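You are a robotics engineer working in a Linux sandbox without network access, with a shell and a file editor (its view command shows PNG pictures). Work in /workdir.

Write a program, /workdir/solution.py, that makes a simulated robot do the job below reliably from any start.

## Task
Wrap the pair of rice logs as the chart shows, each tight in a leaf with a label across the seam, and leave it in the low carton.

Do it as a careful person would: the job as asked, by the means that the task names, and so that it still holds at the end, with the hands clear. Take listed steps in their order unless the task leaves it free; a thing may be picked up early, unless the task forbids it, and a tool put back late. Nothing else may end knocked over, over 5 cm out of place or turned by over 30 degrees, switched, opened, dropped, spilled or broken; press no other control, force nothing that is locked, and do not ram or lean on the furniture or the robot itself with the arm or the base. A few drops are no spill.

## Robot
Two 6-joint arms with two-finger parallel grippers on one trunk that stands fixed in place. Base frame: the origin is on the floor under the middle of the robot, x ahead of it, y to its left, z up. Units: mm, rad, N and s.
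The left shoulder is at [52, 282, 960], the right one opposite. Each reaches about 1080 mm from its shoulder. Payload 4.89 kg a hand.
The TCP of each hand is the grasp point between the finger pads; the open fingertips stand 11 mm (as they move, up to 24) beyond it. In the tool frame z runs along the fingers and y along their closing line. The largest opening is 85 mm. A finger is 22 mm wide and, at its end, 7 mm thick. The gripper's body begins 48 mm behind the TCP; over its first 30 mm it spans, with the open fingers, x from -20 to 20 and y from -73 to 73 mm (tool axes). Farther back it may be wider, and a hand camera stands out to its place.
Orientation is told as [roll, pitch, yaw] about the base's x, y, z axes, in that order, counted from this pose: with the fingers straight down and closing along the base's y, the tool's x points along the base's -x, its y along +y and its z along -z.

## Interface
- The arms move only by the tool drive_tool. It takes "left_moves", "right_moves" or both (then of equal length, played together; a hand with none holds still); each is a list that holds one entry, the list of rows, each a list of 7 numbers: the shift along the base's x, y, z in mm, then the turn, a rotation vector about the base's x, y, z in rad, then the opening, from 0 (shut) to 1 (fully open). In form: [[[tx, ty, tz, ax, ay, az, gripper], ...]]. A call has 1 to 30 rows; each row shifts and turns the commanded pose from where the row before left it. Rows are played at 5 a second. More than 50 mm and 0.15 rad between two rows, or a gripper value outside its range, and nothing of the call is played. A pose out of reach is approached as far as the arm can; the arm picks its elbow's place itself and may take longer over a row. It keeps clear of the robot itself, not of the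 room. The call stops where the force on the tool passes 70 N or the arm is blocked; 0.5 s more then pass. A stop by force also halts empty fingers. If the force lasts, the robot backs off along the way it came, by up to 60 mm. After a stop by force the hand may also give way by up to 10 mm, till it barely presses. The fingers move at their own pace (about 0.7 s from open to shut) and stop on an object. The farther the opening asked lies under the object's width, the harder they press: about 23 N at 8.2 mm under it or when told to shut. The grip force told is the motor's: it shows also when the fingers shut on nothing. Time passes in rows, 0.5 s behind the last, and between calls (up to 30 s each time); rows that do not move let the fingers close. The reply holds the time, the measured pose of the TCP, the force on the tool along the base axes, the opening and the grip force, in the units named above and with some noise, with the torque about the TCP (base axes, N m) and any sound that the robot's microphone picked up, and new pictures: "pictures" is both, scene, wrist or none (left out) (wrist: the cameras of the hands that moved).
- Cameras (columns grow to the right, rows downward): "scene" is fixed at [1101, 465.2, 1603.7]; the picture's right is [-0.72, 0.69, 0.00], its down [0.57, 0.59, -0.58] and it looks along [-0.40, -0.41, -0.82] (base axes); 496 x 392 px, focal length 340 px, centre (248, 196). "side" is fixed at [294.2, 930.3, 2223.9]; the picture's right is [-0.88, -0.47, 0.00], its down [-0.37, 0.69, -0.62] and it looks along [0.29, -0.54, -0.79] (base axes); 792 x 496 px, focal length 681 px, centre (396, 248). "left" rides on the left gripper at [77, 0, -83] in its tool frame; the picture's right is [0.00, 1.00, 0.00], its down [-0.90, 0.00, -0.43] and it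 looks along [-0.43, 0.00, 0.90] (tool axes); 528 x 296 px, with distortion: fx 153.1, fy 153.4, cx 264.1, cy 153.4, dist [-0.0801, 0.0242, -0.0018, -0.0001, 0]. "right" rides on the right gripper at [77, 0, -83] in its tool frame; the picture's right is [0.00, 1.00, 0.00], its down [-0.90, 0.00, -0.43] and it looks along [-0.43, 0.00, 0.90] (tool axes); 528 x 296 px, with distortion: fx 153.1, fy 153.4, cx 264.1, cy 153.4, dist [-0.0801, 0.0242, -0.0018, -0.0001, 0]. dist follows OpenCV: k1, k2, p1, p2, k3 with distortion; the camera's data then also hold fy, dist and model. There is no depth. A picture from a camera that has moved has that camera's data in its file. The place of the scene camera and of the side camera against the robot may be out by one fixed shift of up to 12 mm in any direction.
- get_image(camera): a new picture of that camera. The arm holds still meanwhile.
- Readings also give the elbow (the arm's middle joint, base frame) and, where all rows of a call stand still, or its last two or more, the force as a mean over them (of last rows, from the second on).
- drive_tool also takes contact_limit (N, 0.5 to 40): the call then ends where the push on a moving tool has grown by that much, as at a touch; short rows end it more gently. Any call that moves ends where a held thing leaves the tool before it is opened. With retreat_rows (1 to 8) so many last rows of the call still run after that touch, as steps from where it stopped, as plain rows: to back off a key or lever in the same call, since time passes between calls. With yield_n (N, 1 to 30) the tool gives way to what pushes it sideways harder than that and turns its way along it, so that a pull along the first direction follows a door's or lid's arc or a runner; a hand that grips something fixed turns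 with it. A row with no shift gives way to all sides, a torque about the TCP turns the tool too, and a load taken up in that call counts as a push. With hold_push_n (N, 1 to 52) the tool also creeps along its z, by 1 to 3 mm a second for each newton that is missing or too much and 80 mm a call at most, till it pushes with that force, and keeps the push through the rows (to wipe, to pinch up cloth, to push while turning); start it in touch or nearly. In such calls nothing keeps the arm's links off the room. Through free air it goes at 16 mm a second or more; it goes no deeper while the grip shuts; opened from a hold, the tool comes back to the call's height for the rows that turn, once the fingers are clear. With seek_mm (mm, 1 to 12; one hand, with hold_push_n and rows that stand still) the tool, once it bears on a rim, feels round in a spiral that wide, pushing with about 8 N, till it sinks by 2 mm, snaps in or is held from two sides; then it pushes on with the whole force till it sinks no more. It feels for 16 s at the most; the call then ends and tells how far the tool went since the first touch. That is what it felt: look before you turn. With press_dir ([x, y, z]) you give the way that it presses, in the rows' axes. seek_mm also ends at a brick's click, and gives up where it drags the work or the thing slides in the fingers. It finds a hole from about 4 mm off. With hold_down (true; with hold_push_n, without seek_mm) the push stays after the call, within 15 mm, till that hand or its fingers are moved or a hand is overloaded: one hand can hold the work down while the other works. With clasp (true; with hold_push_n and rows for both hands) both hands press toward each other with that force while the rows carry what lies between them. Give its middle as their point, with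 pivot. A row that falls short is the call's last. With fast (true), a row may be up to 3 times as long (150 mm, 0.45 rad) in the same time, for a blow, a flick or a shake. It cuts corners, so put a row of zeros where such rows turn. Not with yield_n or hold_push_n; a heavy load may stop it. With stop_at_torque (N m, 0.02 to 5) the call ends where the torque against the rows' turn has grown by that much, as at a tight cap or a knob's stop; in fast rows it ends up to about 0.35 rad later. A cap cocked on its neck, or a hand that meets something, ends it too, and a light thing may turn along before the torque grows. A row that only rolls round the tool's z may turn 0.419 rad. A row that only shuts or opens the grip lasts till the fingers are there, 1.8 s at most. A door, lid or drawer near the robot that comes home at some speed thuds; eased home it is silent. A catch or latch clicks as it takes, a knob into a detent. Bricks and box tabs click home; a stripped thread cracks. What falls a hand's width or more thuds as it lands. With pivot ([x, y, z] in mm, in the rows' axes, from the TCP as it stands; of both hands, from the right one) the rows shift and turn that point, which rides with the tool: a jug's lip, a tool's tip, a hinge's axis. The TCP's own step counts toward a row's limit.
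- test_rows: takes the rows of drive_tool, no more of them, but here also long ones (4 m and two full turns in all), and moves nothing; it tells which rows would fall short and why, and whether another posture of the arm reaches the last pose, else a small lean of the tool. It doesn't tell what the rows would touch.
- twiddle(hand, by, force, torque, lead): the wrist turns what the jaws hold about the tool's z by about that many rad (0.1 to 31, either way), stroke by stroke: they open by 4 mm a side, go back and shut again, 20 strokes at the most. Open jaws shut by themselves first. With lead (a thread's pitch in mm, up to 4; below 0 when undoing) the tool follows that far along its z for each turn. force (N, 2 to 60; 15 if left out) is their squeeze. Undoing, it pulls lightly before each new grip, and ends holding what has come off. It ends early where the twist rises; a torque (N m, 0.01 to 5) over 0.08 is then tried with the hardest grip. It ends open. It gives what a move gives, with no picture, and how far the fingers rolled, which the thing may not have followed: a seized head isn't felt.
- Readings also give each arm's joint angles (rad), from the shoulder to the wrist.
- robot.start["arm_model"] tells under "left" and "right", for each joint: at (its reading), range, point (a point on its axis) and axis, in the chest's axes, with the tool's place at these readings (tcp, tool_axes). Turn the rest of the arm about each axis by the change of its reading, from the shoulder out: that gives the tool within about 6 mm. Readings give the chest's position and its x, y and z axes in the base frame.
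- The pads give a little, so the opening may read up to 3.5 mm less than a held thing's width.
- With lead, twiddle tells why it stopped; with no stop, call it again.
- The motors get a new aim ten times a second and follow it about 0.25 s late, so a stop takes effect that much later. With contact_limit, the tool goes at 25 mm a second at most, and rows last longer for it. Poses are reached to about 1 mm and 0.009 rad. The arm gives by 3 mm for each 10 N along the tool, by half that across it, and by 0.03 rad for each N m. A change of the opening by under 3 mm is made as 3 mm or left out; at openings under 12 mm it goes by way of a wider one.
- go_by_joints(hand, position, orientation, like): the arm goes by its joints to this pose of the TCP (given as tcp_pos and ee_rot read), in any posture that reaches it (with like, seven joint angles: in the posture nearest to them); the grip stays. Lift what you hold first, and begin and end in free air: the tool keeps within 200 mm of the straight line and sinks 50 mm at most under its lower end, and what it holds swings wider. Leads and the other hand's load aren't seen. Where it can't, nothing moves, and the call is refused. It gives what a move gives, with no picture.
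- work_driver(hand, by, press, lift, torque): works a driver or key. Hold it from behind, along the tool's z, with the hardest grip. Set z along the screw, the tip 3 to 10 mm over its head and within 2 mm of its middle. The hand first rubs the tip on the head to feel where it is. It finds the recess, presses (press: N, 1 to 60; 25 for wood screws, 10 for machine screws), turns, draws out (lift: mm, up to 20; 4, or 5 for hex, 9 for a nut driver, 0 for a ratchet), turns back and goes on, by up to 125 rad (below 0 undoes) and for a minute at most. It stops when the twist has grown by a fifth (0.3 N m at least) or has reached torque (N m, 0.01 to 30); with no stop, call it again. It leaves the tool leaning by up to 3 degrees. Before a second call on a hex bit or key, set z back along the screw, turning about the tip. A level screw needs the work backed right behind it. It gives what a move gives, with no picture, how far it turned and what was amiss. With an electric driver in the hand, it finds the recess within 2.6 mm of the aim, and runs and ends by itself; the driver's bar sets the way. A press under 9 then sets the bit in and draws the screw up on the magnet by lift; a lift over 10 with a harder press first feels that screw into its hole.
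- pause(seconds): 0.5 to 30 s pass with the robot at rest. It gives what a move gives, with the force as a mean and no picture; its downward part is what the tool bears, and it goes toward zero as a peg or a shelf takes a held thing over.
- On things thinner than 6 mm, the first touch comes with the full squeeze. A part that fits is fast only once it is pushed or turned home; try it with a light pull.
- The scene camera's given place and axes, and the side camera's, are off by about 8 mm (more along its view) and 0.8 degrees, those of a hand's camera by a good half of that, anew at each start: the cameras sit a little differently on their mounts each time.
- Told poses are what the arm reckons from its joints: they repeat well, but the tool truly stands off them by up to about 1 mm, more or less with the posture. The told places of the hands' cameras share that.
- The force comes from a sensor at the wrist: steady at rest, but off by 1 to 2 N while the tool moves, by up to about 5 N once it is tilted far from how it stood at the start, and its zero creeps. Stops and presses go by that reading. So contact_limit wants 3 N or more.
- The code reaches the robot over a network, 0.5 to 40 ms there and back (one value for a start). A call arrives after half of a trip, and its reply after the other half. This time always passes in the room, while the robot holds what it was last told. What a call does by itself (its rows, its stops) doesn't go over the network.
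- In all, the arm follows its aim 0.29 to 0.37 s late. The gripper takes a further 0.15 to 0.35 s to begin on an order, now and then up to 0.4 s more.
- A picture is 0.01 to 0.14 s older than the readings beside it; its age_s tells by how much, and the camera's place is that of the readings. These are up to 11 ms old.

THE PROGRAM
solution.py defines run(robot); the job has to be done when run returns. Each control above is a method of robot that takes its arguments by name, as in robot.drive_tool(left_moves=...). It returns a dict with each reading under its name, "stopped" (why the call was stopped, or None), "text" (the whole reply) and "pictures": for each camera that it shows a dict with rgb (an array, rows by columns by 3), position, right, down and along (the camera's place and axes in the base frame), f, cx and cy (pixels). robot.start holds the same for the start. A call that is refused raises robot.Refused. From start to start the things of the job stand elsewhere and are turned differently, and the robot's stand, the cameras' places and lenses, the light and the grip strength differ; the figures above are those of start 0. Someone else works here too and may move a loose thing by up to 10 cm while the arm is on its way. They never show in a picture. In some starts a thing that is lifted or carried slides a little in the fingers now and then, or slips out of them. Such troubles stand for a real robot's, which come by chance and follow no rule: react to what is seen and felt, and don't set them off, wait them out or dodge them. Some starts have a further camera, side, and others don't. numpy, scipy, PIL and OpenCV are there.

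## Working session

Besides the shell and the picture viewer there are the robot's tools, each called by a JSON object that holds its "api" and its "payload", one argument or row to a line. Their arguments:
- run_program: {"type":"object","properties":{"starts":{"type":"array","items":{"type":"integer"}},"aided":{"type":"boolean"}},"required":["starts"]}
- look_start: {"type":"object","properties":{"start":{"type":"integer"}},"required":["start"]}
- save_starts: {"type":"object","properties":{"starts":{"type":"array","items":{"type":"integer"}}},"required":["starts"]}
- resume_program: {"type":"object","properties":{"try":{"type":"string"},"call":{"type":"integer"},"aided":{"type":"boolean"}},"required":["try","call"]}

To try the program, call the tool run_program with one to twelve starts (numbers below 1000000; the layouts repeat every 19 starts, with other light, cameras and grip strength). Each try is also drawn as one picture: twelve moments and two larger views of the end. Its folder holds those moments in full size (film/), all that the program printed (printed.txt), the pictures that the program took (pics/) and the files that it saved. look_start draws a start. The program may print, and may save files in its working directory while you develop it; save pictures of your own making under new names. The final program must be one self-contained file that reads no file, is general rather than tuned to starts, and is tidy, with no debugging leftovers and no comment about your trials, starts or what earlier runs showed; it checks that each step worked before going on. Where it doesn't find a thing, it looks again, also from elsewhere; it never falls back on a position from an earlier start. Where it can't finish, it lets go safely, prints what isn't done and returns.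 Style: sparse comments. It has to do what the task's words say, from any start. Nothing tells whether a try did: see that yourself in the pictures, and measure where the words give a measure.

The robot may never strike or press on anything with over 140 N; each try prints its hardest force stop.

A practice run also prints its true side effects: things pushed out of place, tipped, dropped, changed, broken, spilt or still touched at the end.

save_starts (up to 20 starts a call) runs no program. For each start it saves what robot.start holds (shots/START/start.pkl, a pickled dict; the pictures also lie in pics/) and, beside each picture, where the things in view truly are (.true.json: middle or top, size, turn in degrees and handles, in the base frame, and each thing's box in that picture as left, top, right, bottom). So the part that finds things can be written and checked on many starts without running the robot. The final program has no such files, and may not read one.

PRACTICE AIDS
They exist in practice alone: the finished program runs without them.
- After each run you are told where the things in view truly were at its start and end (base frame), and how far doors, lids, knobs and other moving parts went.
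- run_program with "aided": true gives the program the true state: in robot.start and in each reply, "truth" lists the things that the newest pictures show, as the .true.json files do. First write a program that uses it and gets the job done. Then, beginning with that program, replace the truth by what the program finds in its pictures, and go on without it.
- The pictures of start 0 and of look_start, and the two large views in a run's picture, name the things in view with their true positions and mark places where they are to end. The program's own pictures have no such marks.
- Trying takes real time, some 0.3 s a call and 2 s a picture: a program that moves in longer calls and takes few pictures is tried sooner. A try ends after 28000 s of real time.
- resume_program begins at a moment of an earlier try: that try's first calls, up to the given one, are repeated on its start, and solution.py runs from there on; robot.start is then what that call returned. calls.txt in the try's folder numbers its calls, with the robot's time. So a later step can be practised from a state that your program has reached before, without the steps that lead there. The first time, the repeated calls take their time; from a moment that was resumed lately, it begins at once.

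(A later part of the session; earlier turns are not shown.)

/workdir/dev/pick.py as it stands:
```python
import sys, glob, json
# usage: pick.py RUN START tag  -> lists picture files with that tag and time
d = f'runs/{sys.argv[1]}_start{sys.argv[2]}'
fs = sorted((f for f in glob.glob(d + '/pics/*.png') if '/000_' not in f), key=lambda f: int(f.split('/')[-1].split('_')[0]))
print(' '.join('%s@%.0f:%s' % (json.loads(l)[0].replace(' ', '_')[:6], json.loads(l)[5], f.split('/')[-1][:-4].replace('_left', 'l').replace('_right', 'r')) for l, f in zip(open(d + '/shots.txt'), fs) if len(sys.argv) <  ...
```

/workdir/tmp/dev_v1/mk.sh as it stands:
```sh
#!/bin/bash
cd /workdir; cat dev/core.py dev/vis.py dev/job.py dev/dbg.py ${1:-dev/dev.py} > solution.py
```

{"api": "run_program", "payload": {
  "starts": [1],
  "aided": true
}}

```text
start 1: the program ran to its end; ended at 574 s after 342 calls; force stops 0; side effects: none; picture: runs/048_start1/film.png
truly, at the start (base frame, mm): low carton top [727.0, -326.0, 744.0], turned -90.0 degrees; long banana leaf middle [846.0, -6.0, 765.0], its own corners [[932.0, 20.0, 765.0], [768.0, 38.0, 765.0], [760.0, -31.0, 765.0], [924.0, -49.0, 765.0]], 100% lying open; long banana leaf middle [833.0, -125.0, 765.0], its own corners [[919.0, -99.0, 765.0], [755.0, -81.0, 765.0], [747.0, -151.0, 765.0], [911.0, -169.0, 765.0]], 100% lying open; sticky rice log middle [768.0, 198.0, 760.0], turned -8.0 degrees; sticky rice log middle [837.0, 188.0, 760.0], turned -8.0 degrees; sticky label middle [908.0, -400.0, 834.0], its own corners [[887.0, -411.0, 858.0], [913.0, -423.0, 858.0], [929.0, -390.0, 809.0], [903.0, -378.0, 809.0]], 70% lying open; sticky label middle [957.0, -423.0, 834.0], its own corners [[936.0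, -434.0, 858.0], [962.0, -446.0, 858.0], [977.0, -412.0, 809.0], [952.0, -401.0, 809.0]], 69% lying open; low carton middle [727.0, -326.0, 760.0], turned -90.0 degrees; small blue tray middle [803.0, 193.0, 745.0], turned -98.0 degrees
truly, at the end (base frame, mm): low carton top [727.0, -326.0, 744.0], turned -90.0 degrees; long banana leaf middle [728.0, -359.0, 762.0], its own corners [[767.0, -366.0, 781.0], [758.0, -358.0, 745.0], [688.0, -359.0, 746.0], [698.0, -360.0, 781.0]], 28% lying open; long banana leaf middle [726.0, -304.0, 761.0], its own corners [[765.0, -307.0, 780.0], [758.0, -305.0, 745.0], [688.0, -308.0, 745.0], [695.0, -305.0, 782.0]], 27% lying open; sticky rice log middle [731.0, -355.0, 762.0], turned -91.0 degrees; sticky rice log middle [729.0, -299.0, 761.0], turned -89.0 degrees; sticky label middle [725.0, -358.0, 772.0], its own corners [[741.0, -337.0, 768.0], [714.0, -336.0, 766.0], [709.0, -372.0, 755.0], [737.0, -372.0, 754.0]], 67% lying open; sticky label middle [725.0, -300.0, 772.0], its own corners [[740.0, -280.0, 761.0], [712.0, -281.0, 760.0], [710.0, -319.0, 760.0], [738.0, -319.0, 759.0]], 76% lying open; low carton middle [727.0, -326.0, 760.0], turned -90.0 degrees; small blue tray middle [803.0, 194.0, 745.0], turned -98.0 degrees; label holder middle [962.0, -350.0, 791.0], turned -25.0 degrees
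```

```bash
cd /workdir; grep -E 'INJ|Trying|arch|packed|carry|Both|Not|failed|^bed \[' runs/048_start1/log.txt | cut -c1-110
```

```text
INJECTED log [812.2 110.2 811.3]
Trying again: injected
carry left 6
INJECTED carry [870.5  -7.7 833.4]
Trying again: injected
bed [27.2  3.3] 0.6
arch 1.5
carry right 0
packed [0.3 1.7 0. ] 0 | in(5/6 h2 b-3) out(11/5 h38 b7) top 38 log(0 5 h18) box 47 label(-17/-18 h22 b1)(18/1
bed [29.   3.2] 0.3
arch 2.0
carry right 0
packed [-0.6 -1.1  0. ] 0 | in(6/8 h1 b-3) out(8/5 h37 b4) top 38 in(59/59 h2 b-4) out(67/60 h37 b6) top 37 lo
packed [1.5 1.4 0. ] 0 | in(5/5 h2 b-4) out(13/6 h37 b6) top 37 in(-48/-46 h1 b-3) out(-46/-49 h37 b4) top 38 
Both rolls are wrapped, labelled and in the carton.
```

```bash
cd /workdir; dev/mk.sh; python3 dev/dry2.py 2 9 2>&1 | cut -c1-160; cp dev/job.py tmp/job_049.py; cp dev/vis.py tmp/vis_049.py
```

```text
2 t405 235 (0, 'right', ['travel', 'put_label', 'make_roll']) (153, 'right', ['grip', 'put_label', 'make_roll']) 
     spare [(10, 'left'), (-5, 'right')]; spare [(-19, 'left'), (10, 'right')]; Both rolls are wrapped, labelled and in the carton.;
9 t388 228 (13, 'right', ['travel', 'find', 'survey']) (154, 'right', ['grip', 'put_label', 'make_roll']) 
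     spare [(10, 'left'), (-153, 'right')]; spare [(10, 'left'), (-95, 'right')]; Both rolls are wrapped, labelled and in the carton.;
```

{"api": "run_program", "payload": {
  "starts": [344,346,347,349,350,351,353,355,358,359,360]
}}

```text
start 344: the program ran to its end; ended at 536 s after 304 calls; force stops 0; side effects: none; picture: runs/049_start344/film.png
truly, at the start (base frame, mm): low carton top [735.0, -309.0, 744.0], turned -106.0 degrees; long banana leaf middle [815.0, 48.0, 765.0], its own corners [[898.0, 83.0, 765.0], [733.0, 82.0, 765.0], [733.0, 13.0, 765.0], [898.0, 13.0, 765.0]], 100% lying open; long banana leaf middle [816.0, -72.0, 765.0], its own corners [[898.0, -37.0, 765.0], [733.0, -37.0, 765.0], [733.0, -107.0, 765.0], [898.0, -107.0, 765.0]], 100% lying open; sticky rice log middle [812.0, 266.0, 760.0], turned -18.0 degrees; sticky rice log middle [878.0, 244.0, 760.0], turned -18.0 degrees; sticky label middle [990.0, -290.0, 834.0], its own corners [[974.0, -307.0, 858.0], [1002.0, -309.0, 858.0], [1005.0, -272.0, 809.0], [977.0, -270.0, 809.0]], 71% lying open; sticky label middle [1044.0, -293.0, 834.0], its own corners [[1028.0, -311.0, 858.0], [1056.0, -313.0, 858.0], [1059.0, -276.0, 809.0], [1031.0, -274.0, 809.0]], 71% lying open; low carton middle [735.0, -309.0, 760.0], turned -106.0 degrees; small blue tray middle [845.0, 255.0, 745.0], turned -108.0 degrees; wrapping board middle [843.0, -12.0, 752.0], turned -90.0 degrees
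truly, at the end (base frame, mm): low carton top [734.0, -306.0, 744.0], turned -106.0 degrees; long banana leaf middle [725.0, -338.0, 763.0], its own corners [[763.0, -349.0, 782.0], [752.0, -356.0, 747.0], [685.0, -337.0, 748.0], [698.0, -324.0, 783.0]], 28% lying open; long banana leaf middle [741.0, -285.0, 762.0], its own corners [[777.0, -297.0, 781.0], [770.0, -297.0, 745.0], [702.0, -279.0, 745.0], [710.0, -276.0, 782.0]], 27% lying open; sticky rice log middle [724.0, -333.0, 761.0], turned -108.0 degrees; sticky rice log middle [739.0, -279.0, 761.0], turned -106.0 degrees; sticky label middle [725.0, -331.0, 772.0], its own corners [[745.0, -320.0, 757.0], [719.0, -313.0, 755.0], [704.0, -346.0, 767.0], [731.0, -355.0, 765.0]], 71% lying open; sticky label middle [740.0, -279.0, 772.0], its own corners [[759.0, -265.0, 759.0], [732.0, -258.0, 758.0], [720.0, -294.0, 762.0], [747.0, -302.0, 761.0]], 72% lying open; low carton middle [734.0, -306.0, 760.0], turned -106.0 degrees; small blue tray middle [845.0, 255.0, 745.0], turned -108.0 degrees

start 346: the program ran to its end; ended at 487 s after 282 calls; force stops 0; side effects: none; picture: runs/049_start346/film.png
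truly, at the start (base frame, mm): low carton top [740.0, -290.0, 744.0], turned -78.0 degrees; long banana leaf middle [806.0, 43.0, 765.0], its own corners [[893.0, 64.0, 765.0], [730.0, 91.0, 765.0], [719.0, 22.0, 765.0], [882.0, -5.0, 765.0]], 100% lying open; long banana leaf middle [786.0, -76.0, 765.0], its own corners [[873.0, -55.0, 765.0], [711.0, -27.0, 765.0], [699.0, -96.0, 765.0], [862.0, -124.0, 765.0]], 100% lying open; sticky rice log middle [825.0, 235.0, 760.0], turned 5.0 degrees; sticky rice log middle [895.0, 241.0, 760.0], turned 5.0 degrees; sticky label middle [939.0, -347.0, 834.0], its own corners [[924.0, -365.0, 858.0], [952.0, -367.0, 858.0], [955.0, -330.0, 809.0], [927.0, -328.0, 809.0]], 70% lying open; sticky label middle [993.0, -351.0, 834.0], its own corners [[978.0, -369.0, 858.0], [1006.0, -371.0, 858.0], [1009.0, -334.0, 809.0], [981.0, -332.0, 809.0]], 70% lying open; small blue tray middle [860.0, 238.0, 745.0], turned -85.0 degrees; wrapping board middle [823.0, -21.0, 752.0], turned -100.0 degrees; low carton middle [740.0, -290.0, 760.0], turned -78.0 degrees
truly, at the end (base frame, mm): low carton top [740.0, -290.0, 744.0], turned -78.0 degrees; long banana leaf middle [746.0, -319.0, 761.0], its own corners [[786.0, -314.0, 781.0], [778.0, -314.0, 745.0], [710.0, -332.0, 745.0], [717.0, -326.0, 781.0]], 28% lying open; long banana leaf middle [735.0, -267.0, 762.0], its own corners [[772.0, -262.0, 783.0], [766.0, -262.0, 745.0], [699.0, -282.0, 745.0], [704.0, -276.0, 783.0]], 27% lying open; sticky rice log middle [747.0, -314.0, 761.0], turned -79.0 degrees; sticky rice log middle [734.0, -262.0, 761.0], turned -78.0 degrees; sticky label middle [744.0, -315.0, 772.0], its own corners [[755.0, -292.0, 761.0], [728.0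, -299.0, 759.0], [733.0, -337.0, 761.0], [761.0, -331.0, 760.0]], 73% lying open; sticky label middle [733.0, -263.0, 773.0], its own corners [[743.0, -241.0, 761.0], [715.0, -248.0, 760.0], [723.0, -285.0, 761.0], [750.0, -279.0, 761.0]], 73% lying open; low carton middle [740.0, -290.0, 760.0], turned -78.0 degrees; small blue tray middle [860.0, 238.0, 745.0], turned -85.0 degrees

start 347: the program ran to its end; ended at 502 s after 285 calls; force stops 0; side effects: none; picture: runs/049_start347/film.png
truly, at the start (base frame, mm): low carton top [744.0, -313.0, 744.0], turned -70.0 degrees; long banana leaf middle [830.0, 77.0, 765.0], its own corners [[914.0, 106.0, 765.0], [750.0, 118.0, 765.0], [745.0, 48.0, 765.0], [909.0, 36.0, 765.0]], 100% lying open; long banana leaf middle [821.0, -43.0, 765.0], its own corners [[906.0, -14.0, 765.0], [741.0, -2.0, 765.0], [736.0, -72.0, 765.0], [901.0, -84.0, 765.0]], 100% lying open; sticky rice log middle [801.0, 337.0, 760.0], turned -34.0 degrees; sticky rice log middle [859.0, 298.0, 760.0], turned -34.0 degrees; sticky label middle [889.0, -353.0, 834.0], its own corners [[870.0, -367.0, 858.0], [896.0, -376.0, 858.0], [908.0, -340.0, 809.0], [882.0, -331.0, 809.0]], 71% lying open; sticky label middle [940.0, -370.0, 834.0], its own corners [[921.0, -384.0, 858.0], [947.0, -393.0, 858.0], [959.0, -358.0, 809.0], [933.0, -349.0, 809.0]], 71% lying open; low carton middle [744.0, -313.0, 760.0], turned -70.0 degrees
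truly, at the end (base frame, mm): low carton top [744.0, -313.0, 744.0], turned -70.0 degrees; long banana leaf middle [755.0, -343.0, 762.0], its own corners [[794.0, -337.0, 779.0], [787.0, -336.0, 745.0], [721.0, -359.0, 745.0], [728.0, -358.0, 781.0]], 28% lying open; long banana leaf middle [737.0, -290.0, 762.0], its own corners [[773.0, -278.0, 781.0], [768.0, -281.0, 745.0], [703.0, -307.0, 745.0], [707.0, -299.0, 780.0]], 27% lying open; sticky rice log middle [754.0, -338.0, 761.0], turned -71.0 degrees; sticky rice log middle [736.0, -286.0, 761.0], turned -70.0 degrees; sticky label middle [753.0, -339.0, 773.0], its own corners [[759.0, -315.0, 762.0], [733.0, -326.0, 762.0], [746.0, -363.0, 762.0], [772.0, -354.0, 761.0]], 76% lying open; sticky label middle [734.0, -288.0, 772.0], its own corners [[742.0, -264.0, 762.0], [716.0, -274.0, 760.0], [727.0, -310.0, 760.0], [753.0, -300.0, 758.0]], 71% lying open; low carton middle [744.0, -313.0, 760.0], turned -70.0 degrees; small blue tray middle [830.0, 318.0, 745.0], turned -124.0 degrees; label holder middle [936.0, -297.0, 791.0], turned -19.0 degrees

start 349: the program ran to its end; ended at 806 s after 575 calls; force stops 0; side effects: none; picture: runs/049_start349/film.png
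truly, at the start (base frame, mm): low carton top [764.0, -217.0, 744.0], turned -103.0 degrees; long banana leaf middle [805.0, 191.0, 765.0], its own corners [[892.0, 215.0, 765.0], [728.0, 237.0, 765.0], [719.0, 167.0, 765.0], [883.0, 146.0, 765.0]], 100% lying open; long banana leaf middle [790.0, 72.0, 765.0], its own corners [[876.0, 96.0, 765.0], [713.0, 118.0, 765.0], [703.0, 48.0, 765.0], [867.0, 27.0, 765.0]], 100% lying open; sticky rice log middle [735.0, 380.0, 760.0], turned 18.0 degrees; sticky rice log middle [802.0, 402.0, 760.0], turned 18.0 degrees; sticky label middle [891.0, -197.0, 834.0], its own corners [[868.0, -202.0, 858.0], [888.0, -221.0, 858.0], [913.0, -193.0, 809.0], [893.0, -174.0, 809.0]], 71% lying open; sticky label middle [931.0, -234.0, 834.0], its own corners [[908.0, -238.0, 858.0], [928.0, -257.0, 858.0], [953.0, -229.0, 809.0], [933.0, -211.0, 809.0]], 73% lying open; small blue tray middle [769.0, 391.0, 745.0], turned -72.0 degrees; low carton middle [764.0, -217.0, 760.0], turned -103.0 degrees; wrapping board middle [825.0, 128.0, 752.0], turned -97.0 degrees
truly, at the end (base frame, mm): low carton top [764.0, -217.0, 744.0], turned -103.0 degrees; long banana leaf middle [813.0, 261.0, 781.0], its own corners [[845.0, 289.0, 764.0], [853.0, 276.0, 781.0], [783.0, 283.0, 784.0], [775.0, 288.0, 763.0]], 37% lying open; long banana leaf middle [790.0, 72.0, 765.0], its own corners [[876.0, 96.0, 765.0], [713.0, 118.0, 765.0], [704.0, 49.0, 765.0], [867.0, 27.0, 765.0]], 100% lying open; sticky rice log middle [818.0, 254.0, 782.0], turned 88.0 degrees; sticky rice log middle [802.0, 402.0, 760.0], turned 18.0 degrees; sticky label middle [891.0, -197.0, 834.0], its own corners [[868.0, -202.0, 858.0], [888.0, -221.0,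 858.0], [913.0, -193.0, 809.0], [893.0, -174.0, 809.0]], 71% lying open; sticky label middle [931.0, -234.0, 834.0], its own corners [[908.0, -238.0, 858.0], [928.0, -257.0, 858.0], [953.0, -229.0, 809.0], [933.0, -211.0, 809.0]], 73% lying open; small blue tray middle [769.0, 391.0, 745.0], turned -72.0 degrees; low carton middle [764.0, -217.0, 760.0], turned -103.0 degrees; wrapping board middle [825.0, 128.0, 752.0], turned -98.0 degrees

start 350: the program ran to its end; ended at 512 s after 287 calls; force stops 0; side effects: none; picture: runs/049_start350/film.png
truly, at the start (base frame, mm): low carton top [773.0, -292.0, 744.0], turned -54.0 degrees; long banana leaf middle [814.0, 79.0, 765.0], its own corners [[902.0, 97.0, 765.0], [740.0, 129.0, 765.0], [727.0, 60.0, 765.0], [889.0, 29.0, 765.0]], 100% lying open; long banana leaf middle [792.0, -39.0, 765.0], its own corners [[879.0, -20.0, 765.0], [717.0, 11.0, 765.0], [704.0, -58.0, 765.0], [866.0, -89.0, 765.0]], 100% lying open; sticky rice log middle [793.0, 325.0, 760.0], turned -21.0 degrees; sticky rice log middle [858.0, 301.0, 760.0], turned -21.0 degrees; sticky label middle [1023.0, -250.0, 834.0], its own corners [[1001.0, -260.0, 858.0], [1026.0, -273.0, 858.0], [1044.0, -240.0, 809.0], [1019.0, -227.0, 809.0]], 71% lying open; sticky label middle [1070.0, -275.0, 834.0], its own corners [[1049.0, -285.0, 858.0], [1074.0, -298.0, 858.0], [1091.0, -265.0, 809.0], [1067.0, -252.0, 809.0]], 74% lying open; low carton middle [773.0, -292.0, 760.0], turned -54.0 degrees
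truly, at the end (base frame, mm): low carton top [773.0, -292.0, 744.0], turned -54.0 degrees; long banana leaf middle [791.0, -319.0, 762.0], its own corners [[821.0, -297.0, 782.0], [818.0, -300.0, 745.0], [764.0, -345.0, 744.0], [765.0, -338.0, 780.0]], 26% lying open; long banana leaf middle [758.0, -275.0, 763.0], its own corners [[788.0, -251.0, 783.0], [786.0, -258.0, 745.0], [731.0, -301.0, 748.0], [731.0, -292.0, 783.0]], 27% lying open; sticky rice log middle [791.0, -313.0, 761.0], turned -53.0 degrees; sticky rice log middle [757.0, -270.0, 762.0], turned -53.0 degrees; sticky label middle [789.0, -318.0, 771.0], its own corners [[788.0, -292.0, 765.0], [766.0, -309.0, 764.0], [787.0, -339.0, 756.0], [809.0, -322.0, 756.0]], 71% lying open; sticky label middle [756.0, -275.0, 772.0], its own corners [[755.0, -249.0, 767.0], [733.0, -267.0, 766.0], [755.0, -297.0, 755.0], [776.0, -279.0, 755.0]], 71% lying open; low carton middle [773.0, -292.0, 760.0], turned -54.0 degrees; small blue tray middle [825.0, 313.0, 745.0], turned -111.0 degrees

start 351: the program ran to its end; ended at 563 s after 331 calls; force stops 0; side effects: none; picture: runs/049_start351/film.png
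truly, at the start (base frame, mm): low carton top [753.0, -65.0, 744.0], turned -101.0 degrees; long banana leaf middle [848.0, 261.0, 765.0], its own corners [[935.0, 280.0, 765.0], [773.0, 310.0, 765.0], [760.0, 242.0, 765.0], [922.0, 211.0, 765.0]], 100% lying open; long banana leaf middle [825.0, 143.0, 765.0], its own corners [[913.0, 162.0, 765.0], [751.0, 192.0, 765.0], [738.0, 124.0, 765.0], [900.0, 93.0, 765.0]], 100% lying open; sticky rice log middle [745.0, 469.0, 760.0], turned -14.0 degrees; sticky rice log middle [813.0, 452.0, 760.0], turned -14.0 degrees; sticky label middle [903.0, -121.0, 834.0], its own corners [[881.0, -130.0, 858.0], [906.0, -144.0, 858.0], [924.0, -112.0, 809.0], [900.0, -98.0, 809.0]], 71% lying open; sticky label middle [950.0, -148.0, 834.0], its own corners [[928.0, -157.0, 858.0], [952.0, -171.0, 858.0], [971.0, -139.0, 809.0], [947.0, -125.0, 809.0]], 71% lying open; low carton middle [753.0, -65.0, 760.0], turned -101.0 degrees; small blue tray middle [779.0, 460.0, 745.0], turned -104.0 degrees
truly, at the end (base frame, mm): low carton top [753.0, -65.0, 744.0], turned -101.0 degrees; long banana leaf middle [745.0, -95.0, 763.0], its own corners [[784.0, -102.0, 782.0], [775.0, -107.0, 746.0], [706.0, -94.0, 746.0], [717.0, -83.0, 780.0]], 27% lying open; long banana leaf middle [757.0, -42.0, 762.0], its own corners [[793.0, -53.0, 782.0], [787.0, -51.0, 745.0], [719.0, -38.0, 745.0], [726.0, -35.0, 782.0]], 28% lying open; sticky rice log middle [749.0, -92.0, 761.0], turned -101.0 degrees; sticky rice log middle [759.0, -38.0, 761.0], turned -102.0 degrees; sticky label middle [745.0, -91.0, 772.0], its own corners [[764.0, -76.0, 761.0], [737.0, -71.0, 758.0], [725.0, -106.0, 762.0], [753.0, -112.0, 760.0]], 70%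 lying open; sticky label middle [756.0, -37.0, 772.0], its own corners [[776.0, -22.0, 760.0], [748.0, -16.0, 758.0], [738.0, -53.0, 762.0], [765.0, -59.0, 761.0]], 73% lying open; small blue tray middle [779.0, 461.0, 745.0], turned -104.0 degrees; wrapping board middle [864.0, 197.0, 752.0], turned -101.0 degrees

start 353: the program ran to its end; ended at 478 s after 270 calls; force stops 0; side effects: none; picture: runs/049_start353/film.png
truly, at the start (base frame, mm): low carton top [787.0, -223.0, 744.0], turned -104.0 degrees; long banana leaf middle [810.0, 190.0, 765.0], its own corners [[899.0, 205.0, 765.0], [738.0, 242.0, 765.0], [722.0, 174.0, 765.0], [883.0, 137.0, 765.0]], 100% lying open; long banana leaf middle [784.0, 73.0, 765.0], its own corners [[872.0, 88.0, 765.0], [711.0, 125.0, 765.0], [696.0, 57.0, 765.0], [856.0, 20.0, 765.0]], 100% lying open; sticky rice log middle [747.0, 406.0, 760.0], turned -12.0 degrees; sticky rice log middle [816.0, 392.0, 760.0], turned -12.0 degrees; sticky label middle [962.0, -196.0, 834.0], its own corners [[942.0, -208.0, 858.0], [968.0, -219.0, 858.0], [982.0, -184.0, 809.0], [956.0, -174.0, 809.0]], 71% lying open; sticky label middle [1012.0, -217.0, 834.0], its own corners [[992.0, -229.0, 858.0], [1018.0, -240.0, 858.0], [1032.0, -205.0, 809.0], [1006.0, -195.0, 809.0]], 71% lying open; small blue tray middle [782.0, 399.0, 745.0], turned -102.0 degrees; low carton middle [787.0, -223.0, 760.0], turned -104.0 degrees; wrapping board middle [824.0, 125.0, 752.0], turned -103.0 degrees
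truly, at the end (base frame, mm): low carton top [787.0, -223.0, 744.0], turned -104.0 degrees; long banana leaf middle [779.0, -252.0, 761.0], its own corners [[813.0, -264.0, 780.0], [810.0, -265.0, 745.0], [742.0, -248.0, 746.0], [745.0, -246.0, 781.0]], 27% lying open; long banana leaf middle [792.0, -200.0, 762.0], its own corners [[828.0, -208.0, 781.0], [822.0, -213.0, 745.0], [754.0, -198.0, 746.0], [761.0, -189.0, 782.0]], 27% lying open; sticky rice log middle [777.0, -247.0, 761.0], turned -105.0 degrees; sticky rice log middle [794.0, -197.0, 761.0], turned -104.0 degrees; sticky label middle [780.0, -248.0, 772.0], its own corners [[797.0, -233.0, 760.0], [770.0, -226.0, 761.0], [761.0, -263.0, 761.0], [788.0, -270.0, 760.0]], 73% lying open; sticky label middle [793.0, -194.0, 772.0], its own corners [[811.0, -181.0, 757.0], [784.0, -174.0, 756.0], [773.0, -210.0, 764.0], [800.0, -217.0, 763.0]], 71% lying open; small blue tray middle [782.0, 400.0, 745.0], turned -102.0 degrees; low carton middle [787.0, -223.0, 760.0], turned -104.0 degrees; wrapping board middle [824.0, 125.0, 752.0], turned -103.0 degrees

start 355: the program ran to its end; ended at 506 s after 284 calls; force stops 0; side effects: none; picture: runs/049_start355/film.png
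truly, at the start (base frame, mm): low carton top [808.0, -331.0, 744.0], turned -81.0 degrees; long banana leaf middle [781.0, 52.0, 765.0], its own corners [[861.0, 93.0, 765.0], [696.0, 81.0, 765.0], [701.0, 11.0, 765.0], [866.0, 23.0, 765.0]], 100% lying open; long banana leaf middle [790.0, -68.0, 765.0], its own corners [[869.0, -27.0, 765.0], [705.0, -39.0, 765.0], [710.0, -109.0, 765.0], [874.0, -97.0, 765.0]], 100% lying open; sticky rice log middle [735.0, 311.0, 760.0], turned -20.0 degrees; sticky rice log middle [801.0, 288.0, 760.0], turned -20.0 degrees; sticky label middle [1013.0, -251.0, 834.0], its own corners [[992.0, -261.0, 858.0], [1017.0, -274.0, 858.0], [1035.0, -242.0, 809.0], [1010.0, -228.0, 809.0]], 70% lying open; sticky label middle [1061.0, -277.0, 834.0], its own corners [[1039.0, -287.0, 858.0], [1064.0, -300.0, 858.0], [1082.0, -268.0, 809.0], [1057.0, -254.0, 809.0]], 70% lying open; low carton middle [808.0, -331.0, 760.0], turned -81.0 degrees; small blue tray middle [768.0, 299.0, 745.0], turned -110.0 degrees
truly, at the end (base frame, mm): low carton top [808.0, -331.0, 744.0], turned -81.0 degrees; long banana leaf middle [813.0, -361.0, 762.0], its own corners [[854.0, -360.0, 780.0], [845.0, -357.0, 745.0], [776.0, -371.0, 746.0], [785.0, -368.0, 782.0]], 28% lying open; long banana leaf middle [805.0, -307.0, 762.0], its own corners [[845.0, -302.0, 781.0], [837.0, -304.0, 745.0], [769.0, -319.0, 745.0], [775.0, -310.0, 780.0]], 28% lying open; sticky rice log middle [814.0, -357.0, 762.0], turned -82.0 degrees; sticky rice log middle [809.0, -302.0, 761.0], turned -81.0 degrees; sticky label middle [811.0, -359.0, 772.0], its own corners [[823.0, -335.0, 765.0], [796.0, -341.0, 762.0], [798.0, -379.0, 760.0], [826.0, -374.0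, 758.0]], 73% lying open; sticky label middle [803.0, -303.0, 772.0], its own corners [[814.0, -281.0, 760.0], [786.0, -287.0, 759.0], [793.0, -325.0, 760.0], [821.0, -320.0, 761.0]], 74% lying open; small blue tray middle [768.0, 300.0, 745.0], turned -110.0 degrees; low carton middle [808.0, -331.0, 760.0], turned -81.0 degrees

start 358: the program ran to its end; ended at 556 s after 320 calls; force stops 0; side effects: none; picture: runs/049_start358/film.png
truly, at the start (base frame, mm): low carton top [786.0, -337.0, 744.0], turned -80.0 degrees; long banana leaf middle [816.0, 67.0, 765.0], its own corners [[893.0, 112.0, 765.0], [730.0, 92.0, 765.0], [738.0, 23.0, 765.0], [902.0, 43.0, 765.0]], 100% lying open; long banana leaf middle [831.0, -52.0, 765.0], its own corners [[908.0, -7.0, 765.0], [744.0, -27.0, 765.0], [753.0, -97.0, 765.0], [917.0, -76.0, 765.0]], 100% lying open; sticky rice log middle [845.0, 281.0, 760.0], turned 3.0 degrees; sticky rice log middle [915.0, 285.0, 760.0], turned 3.0 degrees; sticky label middle [933.0, -334.0, 834.0], its own corners [[919.0, -352.0, 858.0], [947.0, -353.0, 858.0], [947.0, -315.0, 809.0], [919.0, -315.0, 809.0]], 71% lying open; sticky label middle [987.0, -334.0, 834.0], its own corners [[973.0, -353.0, 858.0], [1001.0, -353.0, 858.0], [1001.0, -315.0, 809.0], [973.0, -315.0, 809.0]], 71% lying open; low carton middle [786.0, -337.0, 760.0], turned -80.0 degrees; small blue tray middle [880.0, 283.0, 745.0], turned -87.0 degrees; label holder middle [960.0, -265.0, 791.0], turned 0.0 degrees; wrapping board middle [851.0, 11.0, 752.0], turned -83.0 degrees
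truly, at the end (base frame, mm): low carton top [787.0, -337.0, 744.0], turned -80.0 degrees; long banana leaf middle [790.0, -369.0, 763.0], its own corners [[829.0, -361.0, 782.0], [820.0, -371.0, 747.0], [754.0, -387.0, 747.0], [760.0, -370.0, 781.0]], 28% lying open; long banana leaf middle [782.0, -314.0, 760.0], its own corners [[821.0, -317.0, 779.0], [814.0, -306.0, 745.0], [746.0, -320.0, 745.0], [752.0, -328.0, 778.0]], 26% lying open; sticky rice log middle [790.0, -364.0, 761.0], turned -80.0 degrees; sticky rice log middle [784.0, -310.0, 761.0], turned -81.0 degrees; sticky label middle [788.0, -365.0, 773.0], its own corners [[800.0, -343.0, 763.0], [773.0, -349.0, 760.0], [777.0, -387.0, 761.0], [804.0, -382.0, 760.0]], 73% lying open; sticky label middle [781.0, -314.0, 771.0], its own corners [[791.0, -290.0, 767.0], [763.0, -295.0, 767.0], [770.0, -331.0, 754.0], [797.0, -325.0, 754.0]], 67% lying open; low carton middle [787.0, -337.0, 760.0], turned -80.0 degrees; small blue tray middle [880.0, 283.0, 745.0], turned -87.0 degrees

start 359: the program ran to its end; ended at 504 s after 285 calls; force stops 0; side effects: none; picture: runs/049_start359/film.png
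truly, at the start (base frame, mm): low carton top [806.0, -210.0, 744.0], turned -85.0 degrees; long banana leaf middle [795.0, 139.0, 765.0], its own corners [[877.0, 176.0, 765.0], [712.0, 173.0, 765.0], [713.0, 103.0, 765.0], [878.0, 106.0, 765.0]], 100% lying open; long banana leaf middle [797.0, 20.0, 765.0], its own corners [[879.0, 56.0, 765.0], [714.0, 53.0, 765.0], [716.0, -17.0, 765.0], [881.0, -14.0, 765.0]], 100% lying open; sticky rice log middle [850.0, 381.0, 760.0], turned -2.0 degrees; sticky rice log middle [920.0, 379.0, 760.0], turned -2.0 degrees; sticky label middle [994.0, -167.0, 834.0], its own corners [[972.0, -174.0, 858.0], [994.0, -191.0, 858.0], [1016.0, -161.0, 809.0], [994.0, -144.0, 809.0]], 72% lying open; sticky label middle [1037.0, -199.0, 834.0], its own corners [[1015.0, -206.0, 858.0], [1037.0, -223.0, 858.0], [1060.0, -193.0, 809.0], [1037.0, -176.0, 809.0]], 72% lying open; low carton middle [806.0, -210.0, 760.0], turned -85.0 degrees; wrapping board middle [824.0, 80.0, 752.0], turned -89.0 degrees; small blue tray middle [885.0, 380.0, 745.0], turned -92.0 degrees
truly, at the end (base frame, mm): low carton top [806.0, -210.0, 744.0], turned -85.0 degrees; long banana leaf middle [809.0, -241.0, 763.0], its own corners [[846.0, -237.0, 782.0], [841.0, -243.0, 745.0], [772.0, -252.0, 747.0], [776.0, -243.0, 782.0]], 27% lying open; long banana leaf middle [805.0, -187.0, 763.0], its own corners [[842.0, -185.0, 784.0], [838.0, -189.0, 746.0], [769.0, -197.0, 746.0], [772.0, -190.0, 785.0]], 26% lying open; sticky rice log middle [807.0, -237.0, 761.0], turned -85.0 degrees; sticky rice log middle [805.0, -183.0, 761.0], turned -85.0 degrees; sticky label middle [806.0, -237.0, 772.0], its own corners [[819.0, -217.0, 759.0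], [791.0, -220.0, 758.0], [794.0, -258.0, 763.0], [822.0, -255.0, 762.0]], 71% lying open; sticky label middle [804.0, -182.0, 773.0], its own corners [[817.0, -163.0, 759.0], [789.0, -166.0, 758.0], [791.0, -203.0, 765.0], [819.0, -200.0, 764.0]], 70% lying open; small blue tray middle [885.0, 381.0, 745.0], turned -92.0 degrees; low carton middle [806.0, -210.0, 760.0], turned -85.0 degrees

start 360: the program ran to its end; ended at 502 s after 279 calls; force stops 0; side effects: none; picture: runs/049_start360/film.png
truly, at the start (base frame, mm): low carton top [756.0, -277.0, 744.0], turned -128.0 degrees; long banana leaf middle [796.0, 113.0, 765.0], its own corners [[879.0, 147.0, 765.0], [714.0, 149.0, 765.0], [713.0, 79.0, 765.0], [878.0, 77.0, 765.0]], 100% lying open; long banana leaf middle [795.0, -7.0, 765.0], its own corners [[878.0, 27.0, 765.0], [713.0, 29.0, 765.0], [712.0, -41.0, 765.0], [877.0, -43.0, 765.0]], 100% lying open; sticky rice log middle [808.0, 342.0, 760.0], turned 3.0 degrees; sticky rice log middle [878.0, 345.0, 760.0], turned 3.0 degrees; sticky label middle [922.0, -238.0, 834.0], its own corners [[903.0, -252.0, 858.0], [930.0, -261.0, 858.0], [941.0, -225.0, 809.0], [915.0, -217.0, 809.0]], 70% lying open; sticky label middle [974.0, -255.0, 834.0], its own corners [[955.0, -269.0, 858.0], [981.0, -277.0, 858.0], [993.0, -242.0, 809.0], [966.0, -233.0, 809.0]], 71% lying open; low carton middle [756.0, -277.0, 760.0], turned -128.0 degrees
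truly, at the end (base frame, mm): low carton top [756.0, -277.0, 744.0], turned -128.0 degrees; long banana leaf middle [736.0, -302.0, 762.0], its own corners [[766.0, -326.0, 782.0], [759.0, -323.0, 745.0], [703.0, -282.0, 746.0], [713.0, -280.0, 782.0]], 27% lying open; long banana leaf middle [769.0, -259.0, 761.0], its own corners [[794.0, -287.0, 781.0], [793.0, -281.0, 745.0], [737.0, -239.0, 745.0], [742.0, -241.0, 780.0]], 28% lying open; sticky rice log middle [739.0, -299.0, 762.0], turned -128.0 degrees; sticky rice log middle [772.0, -255.0, 761.0], turned -128.0 degrees; sticky label middle [737.0, -298.0, 772.0], its own corners [[761.0, -293.0, 763.0], [739.0, -276.0, 762.0], [714.0, -303.0, 760.0], [736.0, -320.0, 759.0]], 69% lying open; sticky label middle [771.0, -257.0, 772.0], its own corners [[795.0, -250.0, 765.0], [774.0, -233.0, 763.0], [748.0, -261.0, 758.0], [770.0, -278.0, 758.0]], 71% lying open; low carton middle [756.0, -277.0, 760.0], turned -128.0 degrees; small blue tray middle [843.0, 344.0, 745.0], turned -87.0 degrees
```

```bash
cd /workdir; for s in 344 346 347 350 351 353 355 358 359 360; do echo $s $(grep -E 'Trying|arch|Not|failed' runs/049_start$s/log.txt | cut -c1-70 | tr '\n' ';'); done; head -24 runs/049_start349/log.txt | cut -c1-100; python3 dev/pick.py 049 349 60 160
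```

```text
344 arch 2.0;Trying again: the left hand missed its grip;Trying again: stopped in row 2 (left hand): the force on the tool chan;arch 0.5;
346 arch 2.0;arch 0.5;
347 arch 1.0;arch 0.5;
350 arch 1.5;arch 1.0;
351 arch 1.0;Trying again: the label is not up;arch 4.5;Trying again: the fold is slack;arch 0.0;
353 arch 1.0;arch 1.5;
355 arch 0.5;arch 1.0;
358 arch 5.0;Trying again: the fold is slack;arch 0.5;arch 0.0;
359 arch 1.5;arch 0.0;
360 arch 1.5;arch 0.5;
cal 1.00
board [-0.2  0.2  0. ] -0.1 fit 0.86
cal 0.99
log t58 Fz0 w55.2 g9
bed fit 0.94
bed [28.5  3.1] 0.6
spare [(10, 'left'), (-78, 'right')]
lane [-28.  68.] -97 left
hung t80 Fz-1 w41.2 g0
fold t85 Fz4 w35.6 g16
arch 2.0
hung t93 Fz-1 w35.6 g16
hung t98 Fz0 w35.1 g14
drawn t102 Fz6 w36.0 g17
roll [-33.2   3.6] yaw -0.1 tail 28 turn 180 fit 1.00 1.00
A stroke failed: stopped in row 8 (left hand): the force on the tool changed by as much as was asked
roll [-33.9   3.1] yaw 0.2 tail 31 turn 180 fit 1.00 1.00
take t122 Fz13 w34.9 g7
A stroke failed: a finger stands on the roll
roll [-35.    3.4] yaw -0.2 tail 30 turn 180 fit 1.00 0.96
take t133 Fz12 w34.9 g7
A stroke failed: a finger stands on the roll
roll [-35.2   3.6] yaw 0.1 tail 30 turn 180 fit 1.00 0.98
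take t144 Fz13 w34.9 g8
leaf_w@66:054l arch@85:065l roll@108:077l roll@117:085l roll@127:093l roll@138:101l roll@149:110l roll@159:118l
```

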